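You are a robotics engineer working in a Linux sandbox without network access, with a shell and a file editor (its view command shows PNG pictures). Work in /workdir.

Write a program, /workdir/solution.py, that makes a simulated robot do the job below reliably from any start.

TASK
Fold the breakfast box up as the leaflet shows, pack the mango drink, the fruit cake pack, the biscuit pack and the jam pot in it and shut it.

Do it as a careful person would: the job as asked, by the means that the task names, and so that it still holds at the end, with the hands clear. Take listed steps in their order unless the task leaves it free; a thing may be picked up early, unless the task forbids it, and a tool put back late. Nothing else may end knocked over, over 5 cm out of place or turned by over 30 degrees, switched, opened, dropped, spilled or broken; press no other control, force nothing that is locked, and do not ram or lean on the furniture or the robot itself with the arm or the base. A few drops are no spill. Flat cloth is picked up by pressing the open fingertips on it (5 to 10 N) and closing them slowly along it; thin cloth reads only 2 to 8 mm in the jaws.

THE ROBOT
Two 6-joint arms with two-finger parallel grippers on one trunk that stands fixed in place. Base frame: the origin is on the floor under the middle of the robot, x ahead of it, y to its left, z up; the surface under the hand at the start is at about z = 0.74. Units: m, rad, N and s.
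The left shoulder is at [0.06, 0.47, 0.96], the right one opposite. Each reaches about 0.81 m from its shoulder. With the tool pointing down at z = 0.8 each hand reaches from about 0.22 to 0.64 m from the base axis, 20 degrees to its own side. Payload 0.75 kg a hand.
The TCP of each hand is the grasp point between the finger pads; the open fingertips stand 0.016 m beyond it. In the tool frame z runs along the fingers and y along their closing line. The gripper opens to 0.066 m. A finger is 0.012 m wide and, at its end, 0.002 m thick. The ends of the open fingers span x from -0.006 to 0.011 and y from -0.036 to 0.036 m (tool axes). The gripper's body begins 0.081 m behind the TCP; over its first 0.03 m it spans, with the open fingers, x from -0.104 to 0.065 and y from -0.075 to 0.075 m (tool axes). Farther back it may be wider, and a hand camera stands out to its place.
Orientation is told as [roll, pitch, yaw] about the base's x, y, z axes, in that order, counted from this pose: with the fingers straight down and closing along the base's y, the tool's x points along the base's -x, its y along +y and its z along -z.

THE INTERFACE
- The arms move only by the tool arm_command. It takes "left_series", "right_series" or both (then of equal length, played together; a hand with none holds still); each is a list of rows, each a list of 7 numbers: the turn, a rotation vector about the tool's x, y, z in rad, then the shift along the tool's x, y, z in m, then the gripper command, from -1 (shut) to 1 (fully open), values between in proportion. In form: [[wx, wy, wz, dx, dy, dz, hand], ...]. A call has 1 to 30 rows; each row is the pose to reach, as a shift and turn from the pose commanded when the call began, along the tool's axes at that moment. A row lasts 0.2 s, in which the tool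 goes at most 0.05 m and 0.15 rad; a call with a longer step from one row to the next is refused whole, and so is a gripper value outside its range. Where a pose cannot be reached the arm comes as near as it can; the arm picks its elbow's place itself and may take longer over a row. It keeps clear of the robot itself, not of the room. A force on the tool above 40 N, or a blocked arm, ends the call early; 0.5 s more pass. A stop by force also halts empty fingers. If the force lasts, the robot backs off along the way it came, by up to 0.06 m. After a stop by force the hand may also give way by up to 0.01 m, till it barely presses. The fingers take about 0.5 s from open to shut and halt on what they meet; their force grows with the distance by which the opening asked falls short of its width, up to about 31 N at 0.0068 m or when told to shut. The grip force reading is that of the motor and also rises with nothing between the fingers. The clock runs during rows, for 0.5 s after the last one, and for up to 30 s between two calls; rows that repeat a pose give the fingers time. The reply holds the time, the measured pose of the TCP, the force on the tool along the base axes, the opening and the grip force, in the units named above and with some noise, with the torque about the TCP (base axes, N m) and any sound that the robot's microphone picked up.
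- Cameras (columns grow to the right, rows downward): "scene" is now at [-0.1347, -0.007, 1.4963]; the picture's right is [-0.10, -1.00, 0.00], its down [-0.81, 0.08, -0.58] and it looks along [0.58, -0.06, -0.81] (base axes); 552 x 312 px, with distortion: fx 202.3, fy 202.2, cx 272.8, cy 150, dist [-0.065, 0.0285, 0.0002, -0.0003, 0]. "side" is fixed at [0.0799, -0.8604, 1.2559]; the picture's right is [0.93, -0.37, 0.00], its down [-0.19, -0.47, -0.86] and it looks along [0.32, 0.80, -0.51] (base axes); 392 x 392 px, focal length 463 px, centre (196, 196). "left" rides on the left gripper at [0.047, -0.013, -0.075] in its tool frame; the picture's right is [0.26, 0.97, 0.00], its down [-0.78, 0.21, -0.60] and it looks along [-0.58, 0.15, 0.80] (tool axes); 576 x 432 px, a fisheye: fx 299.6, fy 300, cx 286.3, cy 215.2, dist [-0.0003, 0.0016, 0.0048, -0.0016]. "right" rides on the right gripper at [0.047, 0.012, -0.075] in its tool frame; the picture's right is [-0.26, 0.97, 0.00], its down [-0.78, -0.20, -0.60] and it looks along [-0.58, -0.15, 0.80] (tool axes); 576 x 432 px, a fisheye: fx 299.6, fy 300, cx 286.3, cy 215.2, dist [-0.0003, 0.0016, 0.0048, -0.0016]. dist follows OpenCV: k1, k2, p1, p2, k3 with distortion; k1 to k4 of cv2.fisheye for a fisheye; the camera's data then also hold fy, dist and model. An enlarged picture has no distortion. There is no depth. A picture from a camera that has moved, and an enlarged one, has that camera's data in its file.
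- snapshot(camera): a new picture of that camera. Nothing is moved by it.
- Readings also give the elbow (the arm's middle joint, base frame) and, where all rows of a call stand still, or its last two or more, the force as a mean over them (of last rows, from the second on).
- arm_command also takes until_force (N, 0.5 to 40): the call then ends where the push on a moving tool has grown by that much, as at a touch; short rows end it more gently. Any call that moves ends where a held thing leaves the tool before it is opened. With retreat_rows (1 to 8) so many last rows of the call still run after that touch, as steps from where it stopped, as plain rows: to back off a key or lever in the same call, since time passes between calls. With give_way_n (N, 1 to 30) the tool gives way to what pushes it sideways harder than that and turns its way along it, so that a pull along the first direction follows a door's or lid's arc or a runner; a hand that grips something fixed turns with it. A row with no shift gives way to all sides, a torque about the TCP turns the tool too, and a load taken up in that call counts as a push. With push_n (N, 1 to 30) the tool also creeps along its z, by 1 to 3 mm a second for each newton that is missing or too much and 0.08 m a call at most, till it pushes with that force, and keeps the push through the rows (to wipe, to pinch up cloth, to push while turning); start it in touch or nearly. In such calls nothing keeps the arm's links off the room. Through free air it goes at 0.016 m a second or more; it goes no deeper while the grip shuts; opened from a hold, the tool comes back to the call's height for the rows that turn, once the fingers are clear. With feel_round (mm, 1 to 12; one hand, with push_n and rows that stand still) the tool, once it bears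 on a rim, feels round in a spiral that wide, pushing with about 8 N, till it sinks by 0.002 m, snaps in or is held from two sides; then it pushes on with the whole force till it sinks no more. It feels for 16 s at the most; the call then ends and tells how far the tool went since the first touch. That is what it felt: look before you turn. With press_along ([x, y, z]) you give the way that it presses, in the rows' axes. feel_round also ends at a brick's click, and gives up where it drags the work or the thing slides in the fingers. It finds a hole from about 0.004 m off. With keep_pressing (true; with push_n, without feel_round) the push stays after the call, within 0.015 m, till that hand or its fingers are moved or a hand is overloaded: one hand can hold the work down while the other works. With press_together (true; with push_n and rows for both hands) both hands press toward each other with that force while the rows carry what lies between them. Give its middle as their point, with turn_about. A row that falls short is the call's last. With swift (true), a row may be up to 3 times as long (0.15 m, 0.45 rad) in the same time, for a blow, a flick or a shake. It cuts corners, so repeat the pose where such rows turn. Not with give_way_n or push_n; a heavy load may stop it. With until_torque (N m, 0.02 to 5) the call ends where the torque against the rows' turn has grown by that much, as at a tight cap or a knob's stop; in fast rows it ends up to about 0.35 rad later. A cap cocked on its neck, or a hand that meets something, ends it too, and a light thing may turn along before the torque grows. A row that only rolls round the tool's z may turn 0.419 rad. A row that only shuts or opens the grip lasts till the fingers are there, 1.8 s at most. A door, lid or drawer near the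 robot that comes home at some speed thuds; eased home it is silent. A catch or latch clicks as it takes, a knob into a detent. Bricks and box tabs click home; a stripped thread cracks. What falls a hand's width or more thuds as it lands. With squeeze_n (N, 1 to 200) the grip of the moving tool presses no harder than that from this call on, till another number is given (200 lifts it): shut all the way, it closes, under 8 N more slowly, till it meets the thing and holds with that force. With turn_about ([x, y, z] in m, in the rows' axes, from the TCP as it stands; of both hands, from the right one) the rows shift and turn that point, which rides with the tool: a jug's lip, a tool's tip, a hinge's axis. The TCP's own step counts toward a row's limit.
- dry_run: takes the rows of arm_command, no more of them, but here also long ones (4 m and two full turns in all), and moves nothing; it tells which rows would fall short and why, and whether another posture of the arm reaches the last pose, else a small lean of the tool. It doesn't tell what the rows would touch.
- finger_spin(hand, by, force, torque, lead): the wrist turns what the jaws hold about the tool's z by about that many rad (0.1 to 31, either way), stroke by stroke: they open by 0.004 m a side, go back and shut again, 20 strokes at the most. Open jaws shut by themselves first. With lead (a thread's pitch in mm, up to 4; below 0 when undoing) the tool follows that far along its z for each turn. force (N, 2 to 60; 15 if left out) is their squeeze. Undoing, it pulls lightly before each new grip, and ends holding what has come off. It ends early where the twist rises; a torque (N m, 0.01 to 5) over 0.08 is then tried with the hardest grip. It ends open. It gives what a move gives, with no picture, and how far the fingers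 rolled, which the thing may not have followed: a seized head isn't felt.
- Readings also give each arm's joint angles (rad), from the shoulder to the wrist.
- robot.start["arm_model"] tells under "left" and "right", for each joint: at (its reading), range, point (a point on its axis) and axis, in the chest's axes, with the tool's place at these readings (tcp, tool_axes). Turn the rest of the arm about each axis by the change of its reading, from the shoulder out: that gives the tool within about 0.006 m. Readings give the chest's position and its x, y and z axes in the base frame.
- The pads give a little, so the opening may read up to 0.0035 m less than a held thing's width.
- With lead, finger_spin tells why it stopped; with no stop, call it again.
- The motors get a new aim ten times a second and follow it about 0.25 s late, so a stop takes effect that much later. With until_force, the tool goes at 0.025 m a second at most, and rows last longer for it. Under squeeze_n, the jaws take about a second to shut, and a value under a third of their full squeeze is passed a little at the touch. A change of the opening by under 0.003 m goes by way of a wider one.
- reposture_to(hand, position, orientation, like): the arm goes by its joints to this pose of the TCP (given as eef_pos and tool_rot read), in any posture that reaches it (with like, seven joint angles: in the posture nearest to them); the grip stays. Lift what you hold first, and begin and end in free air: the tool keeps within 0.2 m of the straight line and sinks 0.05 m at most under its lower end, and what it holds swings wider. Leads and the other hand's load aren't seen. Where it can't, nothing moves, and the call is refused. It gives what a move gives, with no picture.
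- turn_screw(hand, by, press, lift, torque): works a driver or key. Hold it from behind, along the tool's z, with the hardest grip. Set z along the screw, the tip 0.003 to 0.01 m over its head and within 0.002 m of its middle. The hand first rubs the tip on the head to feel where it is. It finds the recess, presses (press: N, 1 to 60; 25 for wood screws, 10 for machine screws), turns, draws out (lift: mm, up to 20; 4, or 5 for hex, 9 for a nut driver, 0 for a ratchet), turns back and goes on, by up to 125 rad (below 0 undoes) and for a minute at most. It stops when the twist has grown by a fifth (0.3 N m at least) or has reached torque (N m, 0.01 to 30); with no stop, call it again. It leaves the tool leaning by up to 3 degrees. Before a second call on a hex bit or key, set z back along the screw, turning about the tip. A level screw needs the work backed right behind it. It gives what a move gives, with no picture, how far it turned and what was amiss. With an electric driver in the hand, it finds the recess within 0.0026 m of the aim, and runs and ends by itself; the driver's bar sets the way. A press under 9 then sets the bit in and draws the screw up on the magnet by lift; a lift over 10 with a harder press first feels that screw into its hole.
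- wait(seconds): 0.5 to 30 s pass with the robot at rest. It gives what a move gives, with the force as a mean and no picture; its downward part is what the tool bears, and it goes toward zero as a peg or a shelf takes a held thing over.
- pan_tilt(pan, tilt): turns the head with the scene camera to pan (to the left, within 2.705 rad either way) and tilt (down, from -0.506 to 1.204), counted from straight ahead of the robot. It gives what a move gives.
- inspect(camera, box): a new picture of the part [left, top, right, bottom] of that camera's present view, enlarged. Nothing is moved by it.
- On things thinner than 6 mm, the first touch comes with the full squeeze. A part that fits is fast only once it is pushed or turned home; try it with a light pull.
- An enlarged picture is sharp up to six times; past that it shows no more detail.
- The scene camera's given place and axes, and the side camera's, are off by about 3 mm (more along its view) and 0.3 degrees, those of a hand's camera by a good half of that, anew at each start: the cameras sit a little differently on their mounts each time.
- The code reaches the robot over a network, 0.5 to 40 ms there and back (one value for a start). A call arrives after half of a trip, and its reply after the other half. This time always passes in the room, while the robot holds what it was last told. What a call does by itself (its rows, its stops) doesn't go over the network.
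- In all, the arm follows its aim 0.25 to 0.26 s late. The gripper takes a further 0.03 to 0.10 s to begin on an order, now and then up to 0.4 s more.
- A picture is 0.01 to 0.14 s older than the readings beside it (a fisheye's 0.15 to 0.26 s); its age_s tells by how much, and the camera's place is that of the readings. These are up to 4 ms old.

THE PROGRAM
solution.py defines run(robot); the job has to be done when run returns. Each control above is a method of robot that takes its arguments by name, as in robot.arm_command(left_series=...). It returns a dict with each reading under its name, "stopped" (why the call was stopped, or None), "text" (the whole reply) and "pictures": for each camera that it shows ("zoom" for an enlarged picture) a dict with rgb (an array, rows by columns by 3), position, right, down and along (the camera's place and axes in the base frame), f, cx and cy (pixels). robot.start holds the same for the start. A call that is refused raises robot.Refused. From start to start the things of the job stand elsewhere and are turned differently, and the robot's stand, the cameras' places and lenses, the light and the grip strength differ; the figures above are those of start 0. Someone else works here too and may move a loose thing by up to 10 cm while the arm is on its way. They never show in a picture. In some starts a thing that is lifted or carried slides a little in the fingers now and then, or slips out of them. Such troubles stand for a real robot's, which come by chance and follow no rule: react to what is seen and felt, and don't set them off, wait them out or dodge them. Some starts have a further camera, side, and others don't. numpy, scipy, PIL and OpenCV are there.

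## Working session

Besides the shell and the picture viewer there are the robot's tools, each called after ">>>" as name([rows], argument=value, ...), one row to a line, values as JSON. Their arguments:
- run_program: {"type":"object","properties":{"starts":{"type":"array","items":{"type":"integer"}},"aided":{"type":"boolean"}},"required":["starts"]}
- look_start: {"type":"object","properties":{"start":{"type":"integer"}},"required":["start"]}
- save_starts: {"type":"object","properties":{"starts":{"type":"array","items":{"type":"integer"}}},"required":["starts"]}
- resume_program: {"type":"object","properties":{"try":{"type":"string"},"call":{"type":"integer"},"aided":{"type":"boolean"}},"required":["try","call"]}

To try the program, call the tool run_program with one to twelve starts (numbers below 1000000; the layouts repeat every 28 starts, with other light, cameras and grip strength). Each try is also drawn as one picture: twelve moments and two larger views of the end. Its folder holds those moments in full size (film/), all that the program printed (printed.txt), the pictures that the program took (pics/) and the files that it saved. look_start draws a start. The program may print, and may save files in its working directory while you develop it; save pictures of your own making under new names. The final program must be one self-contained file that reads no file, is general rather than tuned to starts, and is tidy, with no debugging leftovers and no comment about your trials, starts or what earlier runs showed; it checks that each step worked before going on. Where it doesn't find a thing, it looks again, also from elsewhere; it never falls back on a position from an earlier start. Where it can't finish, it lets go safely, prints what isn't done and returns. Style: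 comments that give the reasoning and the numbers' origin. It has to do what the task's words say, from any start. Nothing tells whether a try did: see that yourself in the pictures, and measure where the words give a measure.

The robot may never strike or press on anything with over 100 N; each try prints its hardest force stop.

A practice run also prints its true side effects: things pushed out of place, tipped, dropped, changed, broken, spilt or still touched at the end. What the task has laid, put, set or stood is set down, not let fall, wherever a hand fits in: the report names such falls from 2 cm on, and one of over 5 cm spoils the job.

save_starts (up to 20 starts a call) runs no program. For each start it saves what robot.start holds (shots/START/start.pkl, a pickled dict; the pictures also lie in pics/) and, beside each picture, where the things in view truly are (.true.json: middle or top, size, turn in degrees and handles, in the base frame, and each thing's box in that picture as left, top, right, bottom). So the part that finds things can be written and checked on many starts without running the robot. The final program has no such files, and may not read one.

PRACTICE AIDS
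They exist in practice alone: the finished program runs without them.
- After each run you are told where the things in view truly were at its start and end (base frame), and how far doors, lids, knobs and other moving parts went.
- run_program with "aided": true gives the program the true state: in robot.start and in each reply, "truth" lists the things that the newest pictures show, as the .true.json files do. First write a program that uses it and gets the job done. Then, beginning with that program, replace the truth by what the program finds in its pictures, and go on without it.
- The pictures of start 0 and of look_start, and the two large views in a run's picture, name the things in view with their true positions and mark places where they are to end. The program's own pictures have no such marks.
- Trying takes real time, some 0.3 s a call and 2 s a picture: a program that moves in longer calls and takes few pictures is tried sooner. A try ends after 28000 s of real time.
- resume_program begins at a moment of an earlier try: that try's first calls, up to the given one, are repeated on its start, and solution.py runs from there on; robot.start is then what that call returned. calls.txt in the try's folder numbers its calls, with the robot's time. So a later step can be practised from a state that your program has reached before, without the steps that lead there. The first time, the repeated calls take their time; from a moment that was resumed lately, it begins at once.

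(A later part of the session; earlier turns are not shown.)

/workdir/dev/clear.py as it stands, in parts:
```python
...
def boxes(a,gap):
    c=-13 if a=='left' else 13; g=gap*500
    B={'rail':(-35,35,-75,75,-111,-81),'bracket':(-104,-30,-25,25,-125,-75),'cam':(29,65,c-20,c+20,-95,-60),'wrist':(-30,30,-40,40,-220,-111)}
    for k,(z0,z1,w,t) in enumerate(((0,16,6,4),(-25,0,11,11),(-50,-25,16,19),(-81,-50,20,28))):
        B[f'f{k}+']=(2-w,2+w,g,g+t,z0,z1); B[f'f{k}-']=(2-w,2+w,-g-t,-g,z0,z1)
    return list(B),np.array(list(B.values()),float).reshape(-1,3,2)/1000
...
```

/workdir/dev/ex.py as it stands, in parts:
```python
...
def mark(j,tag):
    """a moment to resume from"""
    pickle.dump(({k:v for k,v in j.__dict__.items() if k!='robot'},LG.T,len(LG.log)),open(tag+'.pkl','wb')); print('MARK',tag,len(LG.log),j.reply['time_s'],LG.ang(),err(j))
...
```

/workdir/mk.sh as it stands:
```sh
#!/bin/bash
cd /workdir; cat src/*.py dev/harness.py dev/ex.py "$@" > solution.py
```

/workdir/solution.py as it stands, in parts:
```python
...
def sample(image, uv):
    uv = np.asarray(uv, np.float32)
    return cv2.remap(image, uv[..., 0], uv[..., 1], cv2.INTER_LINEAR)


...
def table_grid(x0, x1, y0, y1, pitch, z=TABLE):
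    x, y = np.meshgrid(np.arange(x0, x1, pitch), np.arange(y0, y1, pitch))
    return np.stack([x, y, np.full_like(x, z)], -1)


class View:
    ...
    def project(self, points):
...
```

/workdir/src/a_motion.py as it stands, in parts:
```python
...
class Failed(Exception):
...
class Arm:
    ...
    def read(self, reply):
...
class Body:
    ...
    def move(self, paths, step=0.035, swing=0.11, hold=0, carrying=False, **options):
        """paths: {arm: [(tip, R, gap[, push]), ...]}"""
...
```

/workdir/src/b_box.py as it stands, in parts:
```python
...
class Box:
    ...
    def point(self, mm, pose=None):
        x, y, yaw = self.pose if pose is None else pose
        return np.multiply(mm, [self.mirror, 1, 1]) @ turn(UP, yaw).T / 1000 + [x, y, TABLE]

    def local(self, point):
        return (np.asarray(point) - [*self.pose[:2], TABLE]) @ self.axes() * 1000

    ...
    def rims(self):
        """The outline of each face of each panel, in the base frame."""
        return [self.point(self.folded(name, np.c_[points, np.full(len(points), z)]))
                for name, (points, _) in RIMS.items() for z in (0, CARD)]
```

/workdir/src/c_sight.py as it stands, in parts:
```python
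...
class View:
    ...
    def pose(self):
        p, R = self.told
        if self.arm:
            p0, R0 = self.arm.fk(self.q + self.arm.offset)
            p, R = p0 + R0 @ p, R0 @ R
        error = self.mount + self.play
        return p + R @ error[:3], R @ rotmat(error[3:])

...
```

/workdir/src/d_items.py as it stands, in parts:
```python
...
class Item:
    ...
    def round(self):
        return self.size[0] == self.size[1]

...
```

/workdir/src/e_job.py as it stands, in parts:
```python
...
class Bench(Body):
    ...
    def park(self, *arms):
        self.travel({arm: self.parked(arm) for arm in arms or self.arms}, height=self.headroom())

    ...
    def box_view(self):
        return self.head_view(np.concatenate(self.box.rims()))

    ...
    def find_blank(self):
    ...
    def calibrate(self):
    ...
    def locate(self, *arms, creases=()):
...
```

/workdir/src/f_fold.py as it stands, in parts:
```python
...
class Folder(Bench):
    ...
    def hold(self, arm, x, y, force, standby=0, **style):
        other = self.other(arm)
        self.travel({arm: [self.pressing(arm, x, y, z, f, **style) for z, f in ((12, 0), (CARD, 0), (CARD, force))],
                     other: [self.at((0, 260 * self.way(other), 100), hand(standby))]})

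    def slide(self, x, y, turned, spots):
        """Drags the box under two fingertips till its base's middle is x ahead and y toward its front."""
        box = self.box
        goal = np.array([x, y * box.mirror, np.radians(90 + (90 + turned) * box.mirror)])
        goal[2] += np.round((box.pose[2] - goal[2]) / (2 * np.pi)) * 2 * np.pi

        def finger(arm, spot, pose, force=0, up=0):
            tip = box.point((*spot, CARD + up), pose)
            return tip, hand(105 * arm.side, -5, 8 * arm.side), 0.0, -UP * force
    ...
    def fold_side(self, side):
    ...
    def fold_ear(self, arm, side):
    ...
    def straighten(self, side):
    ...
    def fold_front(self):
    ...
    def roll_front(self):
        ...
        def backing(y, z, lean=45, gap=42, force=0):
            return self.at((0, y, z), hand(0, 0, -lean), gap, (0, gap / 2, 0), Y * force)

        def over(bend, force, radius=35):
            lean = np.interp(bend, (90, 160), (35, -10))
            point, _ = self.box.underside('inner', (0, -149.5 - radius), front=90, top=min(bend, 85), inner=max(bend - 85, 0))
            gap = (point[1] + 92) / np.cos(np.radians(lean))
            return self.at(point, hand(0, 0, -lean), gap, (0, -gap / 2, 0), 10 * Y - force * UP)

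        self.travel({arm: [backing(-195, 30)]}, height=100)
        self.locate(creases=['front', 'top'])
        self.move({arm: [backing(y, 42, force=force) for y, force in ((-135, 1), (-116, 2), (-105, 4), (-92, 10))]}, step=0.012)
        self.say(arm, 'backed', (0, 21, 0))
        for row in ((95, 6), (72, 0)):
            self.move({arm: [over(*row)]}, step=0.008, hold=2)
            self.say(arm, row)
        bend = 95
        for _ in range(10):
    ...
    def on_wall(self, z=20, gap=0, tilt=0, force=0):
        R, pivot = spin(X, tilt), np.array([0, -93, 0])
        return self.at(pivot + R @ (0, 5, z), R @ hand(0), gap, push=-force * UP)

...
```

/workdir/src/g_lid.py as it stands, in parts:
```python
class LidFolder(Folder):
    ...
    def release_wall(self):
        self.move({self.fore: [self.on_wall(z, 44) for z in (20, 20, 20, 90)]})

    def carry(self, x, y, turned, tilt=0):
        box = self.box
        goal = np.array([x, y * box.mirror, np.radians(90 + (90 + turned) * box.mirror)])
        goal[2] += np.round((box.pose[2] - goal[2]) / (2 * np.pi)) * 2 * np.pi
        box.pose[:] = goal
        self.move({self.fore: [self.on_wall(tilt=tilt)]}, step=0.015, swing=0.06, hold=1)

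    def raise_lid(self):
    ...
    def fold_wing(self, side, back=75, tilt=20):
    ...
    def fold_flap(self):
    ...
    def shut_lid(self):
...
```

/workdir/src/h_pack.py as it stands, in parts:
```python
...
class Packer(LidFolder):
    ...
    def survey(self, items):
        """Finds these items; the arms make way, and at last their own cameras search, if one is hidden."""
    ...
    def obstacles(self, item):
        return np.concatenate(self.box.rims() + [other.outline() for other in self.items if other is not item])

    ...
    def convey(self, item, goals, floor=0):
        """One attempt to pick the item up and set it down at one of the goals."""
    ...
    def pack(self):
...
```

```bash
cd /workdir; ls shots | tr '\n' ' '; cat runs/049_start7/dev.txt | cut -c1-160 | head -5; cat runs/048_start7/dev.txt | cut -c1-200; ls runs/048_start7 | head -30; tail -12 runs/048_start7/solution.py 2>/dev/null
```

```text
0 1 10 11 12 13 14 15 16 17 18 19 2 20 21 22 23 24 25 26 27 3 4 5 6 7 8 9    see jam p 1.6 [ 449. -472.  248.]  err [4. 7.] 73 tilt 0
   see biscu 2.6 [ 329. -369.   51.]  err [6. 5.] 1 tilt 0
   see mango 3.8 [325. 317.  78.]  err [ 6. -1.] 0 tilt 0
   see fruit 2.4 [332. 441. 133.]  err [ 3. -1.] 1 tilt 0
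   plan (7.0, 'right', 0, 66.0, 330, 180)
   !! 155  {'heard': 'click, click'}
seated 155 295.6 l [  1.8 -87.8  15.6] F [-1.  2. 20.] 8.8 front=89.6 top=80.3 inner=100.1 sideR=88.8 sideL=89.6 err[5.5 1.2 1.5]
gripped 164 312.6 r [ -1.2 258.9 174. ] F [2. 3. 0.] 2.0 back=61? earBR=90.9? earBL=92.1? err[ 1.8 -6.9  0.2] tilt 27
upright 166 319.6 r [ -1.3  82.8 211. ] F [ 4. 10. -2.] 2.0 back=85? lid=9.2 earBR=90.9? earBL=92.1? err[4.5 0.1 0.5]
MARK up 168 323.4 back=30? earBR=90.9? earBL=92.1 err[4.6 0.3 0.4]
caught 173 340.1 r [120.3 162.  179.8] F [-4. -5.  0.] 2.0 back=65? lid=4.4 earBR=90.9? earBL=92.1? err[6.3 1.9 1.4]
over 175 349.2 r [ 72.1 149.3 184.6] F [-1. -2. -1.] 2.4 back=69? lid=-1.6 flap=-14.6 wingR=141.9 earBR=90.9? earBL=92.1? err[ 1.9 -0.3  0.6]
MARK near 177 352.8 back=69? lid=-1.6? flap=-14.6? wingR=81.8 earBR=90.8 earBL=92.1 err[ 1.1 -0.2  0.3]
caught 182 365.2 r [-120.8  193.   163. ] F [ 7.  4. -1.] 2.0 back=55? lid=3.1 flap=-3.8 wingR=81.8? earBR=90.8? earBL=92.1? err[5.  1.  0.1]
over 185 375.1 r [-68.6 180.7 172.7] F [-5. -3. -0.] 2.0 back=54? lid=2.8 flap=-13.9 wingR=81.8? wingL=144.9 earBR=90.8? earBL=92.1? err[ 4.4  1.3 -0.2] tilt 1
MARK far 187 378.7 back=54? lid=2.8? flap=-13.9? wingR=81.8? wingL=83.6 earBR=90.8 earBL=92.1 err[ 4.9  1.3 -0.1] tilt 1
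caught 191 391.0 r [ -0.8 172.6 225.2] F [-5. -4.  1.] 2.0 back=65? lid=5.7 flap=-1.6 wingR=81.8? wingL=83.6 earBR=90.8? earBL=92.1? err[4.9 1.2 0.4]
over 193 396.6 r [  0.4 301.   66.9] F [4. 7. 1.] 2.0 back=12? flap=108.8 wingR=81.7 wingL=83.6 earBR=90.8? earBL=92.1? err[5.6 1.  0.7] tilt 1
MARK flap 195 399.7 back=23? flap=58.9 wingR=81.7? wingL=83.6 earBR=90.8? earBL=92.1? err[4.9 0.7 0.5] tilt 1
MARK open 197 403.4 back=26? flap=58.9 wingR=81.7 wingL=83.6? earBR=90.8? earBL=92.1? err[6.4 2.1 1.1]
upright 201 413.2 r [  0.7 120.4  90. ] F [6. 5. 3.] 65.6 back=85.6 lid=6.5 flap=58.9? wingR=81.7? wingL=83.6 earBR=90.8 earBL=92.1 err[ 4.6 -0.6 -0.1]
(12, 24, 36) 202 415.7 r [-0.4 87.2 80.2] F [5. 5. 5.] 66.0 back=90.5 lid=32.2 flap=58.9? wingR=81.7? wingL=83.6 earBR=90.8 earBL=92.1 err[ 3.9 -0.6 -0.4]
(48, 60) 203 417.7 r [-0.3 69.7 63.8] F [6. 5. 5.] 66.0 back=90.5 lid=56.8 flap=58.4 wingR=81.7? wingL=83.6? earBR=91.2 earBL=92.1 err[ 3.9 -0.6 -0.4]
(72,) 204 419.1 r [ 0.2 65.  53.4] F [5. 4. 5.] 66.0 back=90.5 lid=69.1 flap=58.4 wingR=81.7? wingL=83.6? earBR=91.2 earBL=92.1 err[ 3.9 -0.6 -0.4]
flap in 208 423.4 l [ -1.1 -75.6  84. ] F [ 4. -8.  3.] 0.0 back=90.4 lid=70.3 flap=107.8 wingR=81.7? wingL=87.5? earBR=91.2 earBL=92.1 err[ 3.9 -0.6 -0.4]
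entered 209 424.9 l [ -0.4 -79.9  59.8] F [-1. -4.  2.] 0.0 back=87.4 lid=84.8 flap=99.2 wingR=81.7? wingL=87.5? earBR=91.2 earBL=92.1 err[ 3.6 -0.6 -0.1]
left 210 426.3 l [  -0.7 -101.5  114.2] F [ 1.  1. -3.] 0.0 back=87.2 lid=86.0 flap=91.3 wingR=87.5 wingL=87.7 earBR=90.2 earBL=90.7 err[ 3.6 -0.6 -0.1]
down 211 429.5 l [  2.6 -63.6  49.6] F [-2.  0.  4.] 0.0 back=87.7 lid=93.9 flap=85.9 wingR=87.5? wingL=87.7? earBR=89.8 earBL=89.6 err[ 3.6 -0.9 -0.1]
MARK shut 213 430.9 back=87.6 lid=94.0 flap=85.7 wingR=87.5? wingL=87.7? earBR=89.7 earBL=89.5 err[ 4.9 -3.2 -0.4]
 215 441.5 back=87.6 lid=94.0 flap=85.7 wingR=87.5? wingL=87.7? earBR=89.7 earBL=89.5 err[ 4.9 -3.2 -0.4]
155.pkl
164.pkl
166.pkl
173.pkl
175.pkl
182.pkl
185.pkl
191.pkl
193.pkl
201.pkl
202.pkl
203.pkl
204.pkl
208.pkl
209.pkl
210.pkl
211.pkl
215.pkl
calls.txt
dev.txt
far.pkl
film
film.png
flap.pkl
log.pkl
near.pkl
open.pkl
pics
printed.txt
shut.pkl
def experiment(robot):
    j=restore(LidFolder,robot,'039_start7','roll'); a=j.fore; k=j.rear
    LG.only=('front','top','inner','sideR','sideL')
    j.move({a:[j.on_wall(90,34),j.on_wall(24,34)]}); j.seat_tabs()
    j.move({a:[j.on_wall(24,44)]},hold=1); j.locate(); j.move({a:[j.on_wall(20,44),j.on_wall()]},hold=3)
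    LG.only=('back','lid','flap','wingR','wingL','earBR','earBL')
    j.raise_lid(); j.box_view(); mark(j,'up')
    for side,b,x in (('near',68,.432),('far',58,.39)):
        j.carry(x,-.01,-10)
        j.fold_wing(side,b); j.box_view(); mark(j,side)
    j.fold_flap(); j.box_view(); mark(j,'flap')
    j.carry(.42,.01,0); j.release_wall(); mark(j,'open'); j.shut_lid(); j.box_view(); mark(j,'shut'); j.call('wait',seconds=10); j.box_view(); j.say()
```

View /workdir/start0/pics/000_scene.png

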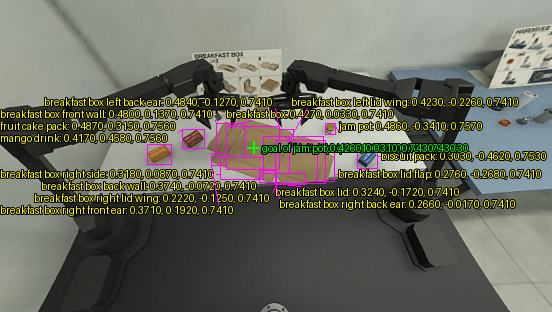

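```bash
cd /workdir && cp -r src keep/src_049 && cat > src/i_job.py <<'EOF'


class Job(Packer):
    def make_room(self):
        pass

    def fold_walls(self):
        for side, place in (('far', (0.374, 0.062, 10)), ('near', (0.445, 0.04, 0))):
            self.slide(*place)
            self.fold_side(side)
            self.fold_ear(self.fore, side)
            self.hold(self.fore, -15, -60, 12, 30)
            self.fold_ear(self.rear, side)
            self.straighten(side)
            self.mark(side)
        self.hold(self.rear, -15, 60, 22)
        self.locate(creases=['far side', 'near side'])
        self.fold_front()
        self.mark('bent')
        self.roll_front()
        self.mark('roll')

    def fold_lid(self):
        self.move({self.fore: [self.on_wall(24, 44)]}, hold=1)
        self.locate()
        self.move({self.fore: [self.on_wall(20, 44), self.on_wall()]}, hold=3)
        self.raise_lid()
        self.mark('up')
        for side, x, back in (('near', 0.432, 68), ('far', 0.39, 58)):
            self.carry(x, -0.01, -10)
            self.fold_wing(side, back)
        self.fold_flap()
        self.carry(0.395, 0.02, 0)
        self.release_wall()
        self.mark('open')

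    def work(self):
        self.find_blank()
        self.calibrate()
        self.mark('cal')
        self.make_room()
        self.mark('room')
        self.fold_walls()
        self.fold_lid()
        self.pack()
        self.mark('packed')
        self.shut_lid()
        self.park()
EOF
python3 - <<'EOF'
import re
p='/workdir/src/f_fold.py'; s=open(p).read()
s=s.replace("def slide(self, x, y, turned, spots):","def slide(self, x, y, turned, spots=(-175, -117, -60, 117, 180, 240, 300, 335)):")
s=s.replace("backing(-195, 30)","backing(-160, 42)")
open(p,'w').write(s)
p='/workdir/dev/ex.py'; s=open(p).read()
s+="Bench.mark=mark\n"
open(p,'w').write(s)
EOF
cat > dev/e13.py <<'EOF'
def experiment(robot):
    j=Job(robot); j.work(); j.box_view(); mark(j,'shut')
EOF
cat >> dev/clear.py <<'EOF'
LOW=[]
_check=check
def check(P):
    _check(P)
    f=sys._getframe(); L=[]
    while f: L.append(f.f_code.co_name); f=f.f_back
    if {'pack','slide','make_room','calibrate'}&set(L): return
    for a,Ls in P.items():
        for p,R,g in Ls:
            N,B=boxes(a,g); pts=((B[:,None,:,0]+U*(B[:,None,:,1]-B[:,None,:,0]))@R.T+p).reshape(-1,3); pts=pts[pts[:,2]<.74+.043]
            if len(pts): LOW.append((pts[:,1].min(),pts[:,1].max(),[n for n in L if n not in('check','arm_command','g','call','send','move','travel')][0]))
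_report=report
def report(lim):
    _report(lim)
    import os
    if os.environ.get('LOW'):
        for n in dict.fromkeys(l[2] for l in LOW): print('    low',n,round(min(l[0] for l in LOW if l[2]==n),3),round(max(l[1] for l in LOW if l[2]==n),3))
EOF
./mk.sh dev/e13.py && LOW=1 CL=10 python3 dev/fake.py 7; python3 - <<'EOF'
import json,glob,numpy as np
for n in range(28):
    T={}
    for f in glob.glob(f'/workdir/shots/{n}/pics/*.true.json'):
        t=json.load(open(f))
        for x in (t if isinstance(t,list) else t['things']): T[x['name']]=x
    print(n,*[f"{k[:3]}({T[k]['centre'][0]*100:.0f},{T[k]['centre'][1]*100:.0f}{','+str(round(T[k]['yaw'])) if k=='breakfast box' else ''})" for k in ('breakfast box','mango drink','fruit cake pack','biscuit pack','jam pot') if k in T])
EOF
```

```text
7 | sim time | 486.4 | lines | 264
    send:218<roll_front:900<fold_walls:1236 hands -5 lrail/rcam
    send:218<roll_front:902<fold_walls:1236 hands -2 lrail/rcam
    low hold -0.306 0.255
    low lift_edge -0.13 0.275
    low fold_side -0.13 0.151
    low settle -0.13 0.255
    low fold_ear -0.13 0.255
    low straighten -0.052 0.255
    low fold_front -0.152 0.186
    low straddle -0.038 0.01
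    low brace -0.037 0.01
    low roll_front -0.037 0.206
    low seat_tabs -0.037 0.146
    low fold_lid 0.095 0.161
    low raise_lid 0.053 0.148
    low carry 0.057 0.14
    low catch -0.352 0.089
    low fold_wing 0.064 0.089
    low fold_flap 0.064 0.089
    low release_wall 0.075 0.141
    low shut_lid -0.366 0.163
0 bre(43,3,153) man(42,46) fru(49,32) bis(30,-46) jam(49,-34)
1 bre(45,9,153) man(41,40) fru(59,45) bis(47,-27) jam(45,-42)
2 bre(41,2,-1) man(39,49) fru(50,42) bis(34,-50) jam(55,-24)
3 bre(43,-4,146) man(32,31) fru(43,34) bis(24,-44) jam(48,-41)
4 bre(38,0,-178) man(31,48) fru(45,28) bis(32,-41) jam(42,-44)
5 bre(43,18,177) man(33,45) fru(49,50) bis(44,-28) jam(57,-26)
6 bre(41,-12,-11) man(37,46) fru(50,32) bis(30,-43) jam(39,-41)
7 bre(46,7,-175) man(32,32) fru(33,44) bis(33,-37) jam(44,-48)
8 bre(40,11,169) man(31,51) fru(52,51) bis(32,-33) jam(51,-28)
9 bre(36,1,159) man(33,35) fru(49,46) bis(42,-43) jam(56,-32)
10 bre(37,7,-155) man(30,48) fru(51,35) bis(37,-36) jam(36,-50)
11 bre(41,11,-173) man(35,47) fru(34,38) bis(51,-42) jam(40,-39)
12 bre(42,16,158) man(32,39) fru(59,37) bis(30,-29) jam(40,-32)
13 bre(45,5,-169) man(38,37) fru(56,32) bis(29,-35) jam(40,-35)
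14 bre(47,9,-169) man(44,33) fru(56,41) bis(44,-34) jam(58,-38)
15 bre(32,3,-159) man(24,41) fru(47,42) bis(29,-47) jam(32,-35)
16 bre(40,9,174) man(37,35) fru(50,37) bis(49,-42) jam(30,-46)
17 bre(46,1,-172) man(40,47) fru(44,34) bis(30,-38) jam(31,-24)
18 bre(38,1,-159) man(32,41) fru(61,31) bis(30,-34) jam(32,-48)
19 bre(46,-1,-167) man(36,33) fru(48,32) bis(57,-44) jam(35,-29)
20 bre(44,3,-175) man(35,32) fru(46,30) bis(37,-41) jam(59,-35)
21 bre(36,8,156) man(54,30) fru(26,45) bis(25,-40) jam(44,-41)
22 bre(48,1,-165) man(43,42) fru(60,29) bis(40,-35) jam(54,-38)
23 bre(38,4,-172) man(52,31) fru(33,36) bis(52,-38) jam(29,-32)
24 bre(43,7,168) man(36,36) fru(59,33) bis(38,-38) jam(55,-44)
25 bre(38,10,-167) man(37,35) fru(50,40) bis(33,-31) jam(38,-49)
26 bre(43,11,169) man(44,56) fru(32,39) bis(52,-28) jam(34,-34)
27 bre(42,11,-15) man(24,30) fru(30,43) bis(27,-45) jam(45,-44)
```

```bash
cd /workdir && cat > dev/t6.py <<'EOF'
import sys,pickle,numpy as np,cv2
sys.path[:0]=['/workdir']
import solution as S
ims=[]
for n in range(28):
    st=pickle.load(open(f'shots/{n}/start.pkl','rb')); v=S.View(st['pictures']['scene'],np.zeros(6))
    g=S.table_grid(.1,.8,-.8,.8,.005); im=S.sample(np.asarray(v.picture['rgb']),v.project(g)).copy()
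    for s in(1,-1):
        cv2.rectangle(im,(int((.36-.1)/.005),int((s*.35+.8)/.005)),(int((.60-.1)/.005),int((s*.60+.8)/.005)),(0,255,0),1)
    ims.append(np.ascontiguousarray(im.transpose(1,0,2)[::-1,::-1]))
G=np.vstack([np.hstack(ims[k:k+4]) for k in range(0,28,4)])
cv2.imwrite('pics/g.png',G[...,::-1]); print(G.shape)
EOF
python3 dev/t6.py
```

```text
(980, 1280, 3)
```

View /workdir/pics/g.png

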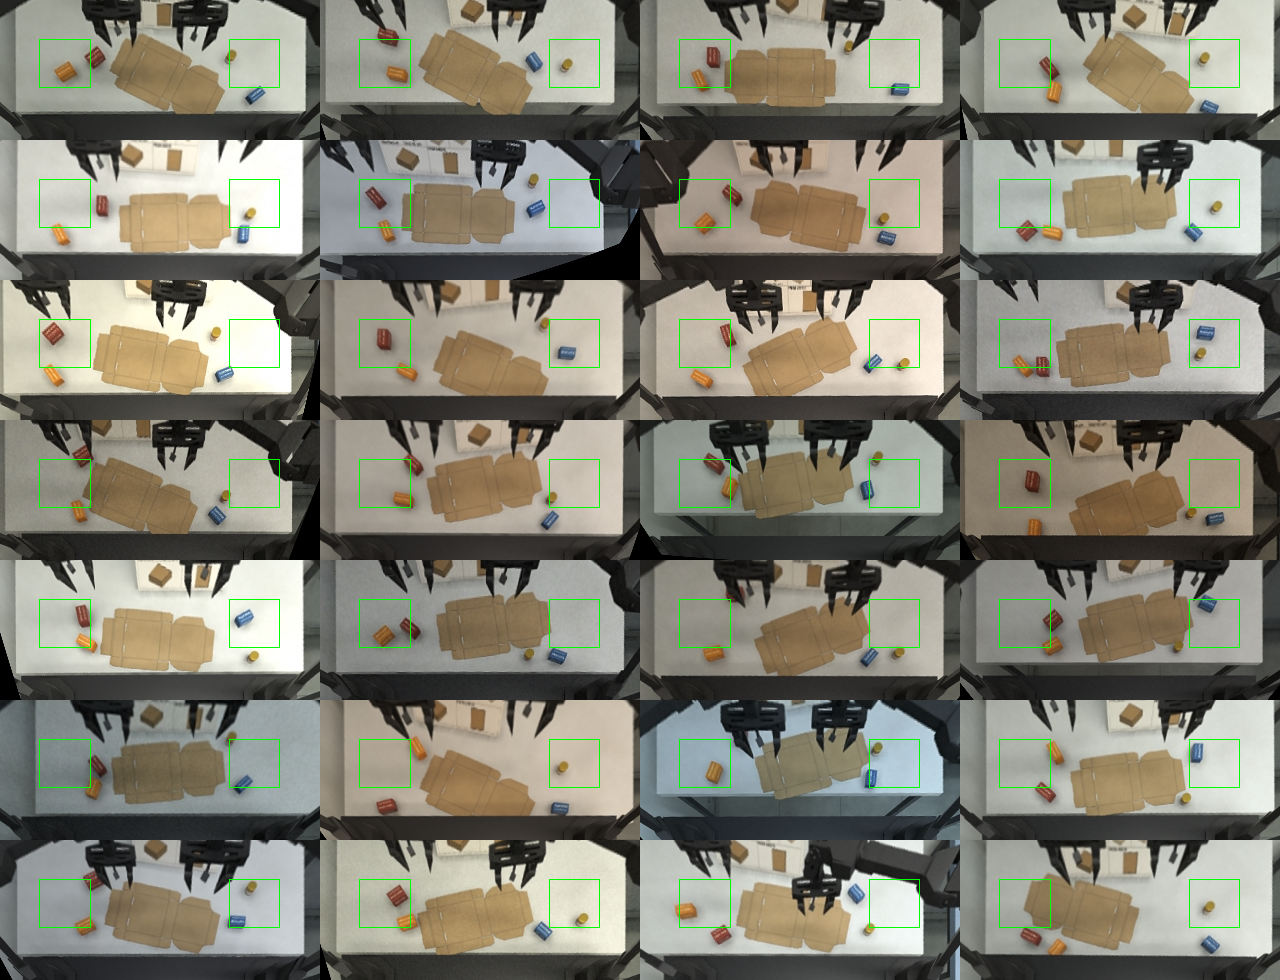

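```bash
cd /workdir && python3 - <<'EOF'
p='/workdir/src/i_job.py'; s=open(p).read()
s=s.replace('''class Job(Packer):
    def make_room(self):
        pass
''','''# Where the blank lies while each side is folded: ahead, toward its front (m) and turned (degrees).
PLACES = {'far': (0.374, 0.062, 10), 'near': (0.445, 0.04, 0)}


class Job(Packer):
    def in_the_way(self, item):
        """Whether the sliding blank or the folding hands would meet this item."""
        box, outline = self.box, item.outline()[:, :2]
        x, y = (outline * [1, box.mirror]).T
        rim = box.local(np.concatenate(box.rims()[::2]))[::3]
        swept = np.concatenate([box.point(rim, pose) for pose in np.linspace(box.pose, self.place(*PLACES['far']), 6)])
        return (((x < 0.56) & (-0.375 < y) & (y < 0.295)).any()
                or np.linalg.norm(swept[:, None, :2] - outline, axis=2).min() < 0.025)

    def lay_bys(self, item):
        """Free places beside the work, on the item's own side, the nearest first."""
        side = np.sign(item.pose[1])
        ys = np.arange(0.37 if side == self.box.mirror else 0.43, 0.53, 0.03)

        def merit(pose):
            room = min(np.linalg.norm(self.obstacles(item)[:, :2] - pose[:2], axis=1).min(), 0.085)
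            return room - 0.05 * np.linalg.norm(pose[:2] - item.pose[:2])

        poses = [np.array([x, side * y, 0]) for x in np.arange(0.4, 0.57, 0.04) for y in ys]
        return sorted(poses, key=merit, reverse=True)[:2]

    def make_room(self):
        self.park()
        self.survey(self.items)
        for item in self.items:
            for _ in range(4):
                if not self.in_the_way(item):
                    break
                self.convey(item, self.lay_bys(item))
                self.park()
                self.survey([item])
            else:
                raise Failed(f'the {item.name} stays in the way')
        self.locate()
''')
s=s.replace("for side, place in (('far', (0.374, 0.062, 10)), ('near', (0.445, 0.04, 0))):","for side, place in PLACES.items():")
open(p,'w').write(s)
p='/workdir/src/f_fold.py'; s=open(p).read()
s=s.replace('''        box = self.box
        goal = np.array([x, y * box.mirror, np.radians(90 + (90 + turned) * box.mirror)])
        goal[2] += np.round((box.pose[2] - goal[2]) / (2 * np.pi)) * 2 * np.pi
''','''        box, goal = self.box, self.place(x, y, turned)
''')
s=s.replace('''    def slide(self''','''    def place(self, x, y, turned):
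        """The box's pose with the middle of its base x ahead and y toward its front, turned by so many degrees."""
        box = self.box
        yaw = np.radians(90 + (90 + turned) * box.mirror)
        return np.array([x, y * box.mirror, yaw + np.round((box.pose[2] - yaw) / (2 * np.pi)) * 2 * np.pi])

    def slide(self''')
open(p,'w').write(s)
p='/workdir/src/g_lid.py'; s=open(p).read()
s=s.replace('''        box = self.box
        goal = np.array([x, y * box.mirror, np.radians(90 + (90 + turned) * box.mirror)])
        goal[2] += np.round((box.pose[2] - goal[2]) / (2 * np.pi)) * 2 * np.pi
        box.pose[:] = goal
''','''        self.box.pose[:] = self.place(x, y, turned)
''')
open(p,'w').write(s)
EOF
grep -h -o "missing.*" runs/02[3-9]*/dev.txt | sed 's/  */ /g; s/missing//g' | cut -c1-150 | head -40
```

```text
 [-43.5518 51.6796 26.6516] [array([ 39., -176., 4.]), array([-69., 178., 3.])]
 [-30.1072 0.138 10.0852] [array([ 91., -161., 4.]), array([-70., 175., 3.])]
 [-17.1201 -7.0704 4.4611] [array([ 127., -153., 1.]), array([-70., 175., 3.])]
 [ 3.8581 -4.6135 -0.613 ] [array([ 118., -153., 1.]), array([-70., 174., 3.])]
 [ 59.9216 -49.6375 -0.533 ] [array([ -36., -176., 3.]), array([-35., 335., 4.])]
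 [15.6971 0.9411 -0.1642] [array([ -49., -181., 3.]), array([-45., 326., 4.])]
 [ 1.7421 4.582 -0.3987] [array([ -49., -181., 3.]), array([-45., 326., 4.])]
 [-81.6219 13.1887 -5.6069] [array([ -34., -176., 3.]), array([ 2., 334., 3.])]
 [-23.5453 3.6167 -1.5419] [array([ -16., -179., 4.]), array([ 31., 331., 4.])]
 [-8.2183 1.5379 -0.1293] [array([ -9., -180., 4.]), array([ 39., 330., 4.])]
 [-1.8367 0.4962 0.3769] [array([ -7., -180., 3.]), array([ 40., 330., 4.])]
 [ 52.0807 -45.7334 0.3162] [array([ -35., -177., 3.]), array([-33., 335., 4.])]
 [12.9785 -2.2502 0.3791] [array([ -45., -178., 3.]), array([-44., 329., 4.])]
 [ 1.5528 2.5938 -0.2241] [array([ -45., -177., 3.]), array([-44., 330., 3.])]
 [-27. 47. 12.]  [-2. -5. -0.] MARK sfar 27 35.9 err[ 3.4 -4.1 -0.6]
 [-85. 8. -6.]  [-13. 2. -0.]  [-0. -0. 0.] MARK sfar 32 42.1 err[5.1 1.8 0.2]
 [ 63. -35. -0.]  [1. 2. 0.] MARK snear 67 128.6 err[5. 1.9 0.1]
 [-58. 29. 8.]  [-12. -5. 2.]  [-3. -0. 1.] 
 [ 78. -26. -19.]  [ 6. 12. -0.]  [ 1. -0. -0.] 
 [-30. 65. -1.]  [-6. 2. -1.]  [-0. 0. -0.] 
 [82. 25. 19.]  [-0. -9. -0.]  [1. 2. 0.] 
 [-89. -10. 7.]  [-21. -5. 4.]  [-12. -3. 2.]  [-1. -0. 1.] 
 [ 78. -27. -18.]  [11. 9. -1.]  [-1. 0. -0.] 
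 [-35. 65. 2.]  [-5. -0. -1.] MARK sfar 27 35.9 err[ 3.5 -4.4 -0.4]
 [69. 17. 11.]  [32. -1. 5.]  [ 5. -1. 1.]  [ 0. 0. -0.] MARK snear 70 129.0 sideR=54.4 earBR=89.6? earFR=42.9 err[ 3.5 -4.9 -0.5]
 [-93. -10. 4.]  [-17. -2. 3.]  [-6. -1. 2.]  [-2. -0. -0.] MARK sfar 37 46.7 err[4.7 1.5 0.3]
 [ 75. -18. -14.]  [54. 4. -9.]  [22. 1. -4.]  [ 7. 1. -1.]  [-1. -0. -0.] MARK snear 95 165.4 sideL=54.8 earBL=91.3? earFL=43.3 err[4.8 2. 0.1]
 [-35. 65. 2.]  [ 1. -5. -1.] MARK sfar 27 36.0 err[ 3.3 -4.5 -0.2]
 [81. 10. 12.] !! 66 arm_command stopped in row 14 (right hand): the force on the tool passed its limit at 40 N (the readings are from after the stop)
 [-93. -10. 4.]  [-7. -1. 3.]  [-2. -2. -0.] MARK sfar 32 42.1 err[4.7 1.6 0.2]
 [ 77. -17. -12.]  [12. 2. 2.]  [-3. 0. 0.] MARK snear 79 137.9 sideL=76.1 earBL=92.7? earFL=82.4 err[ 4.3 1.6 -0.1]
```

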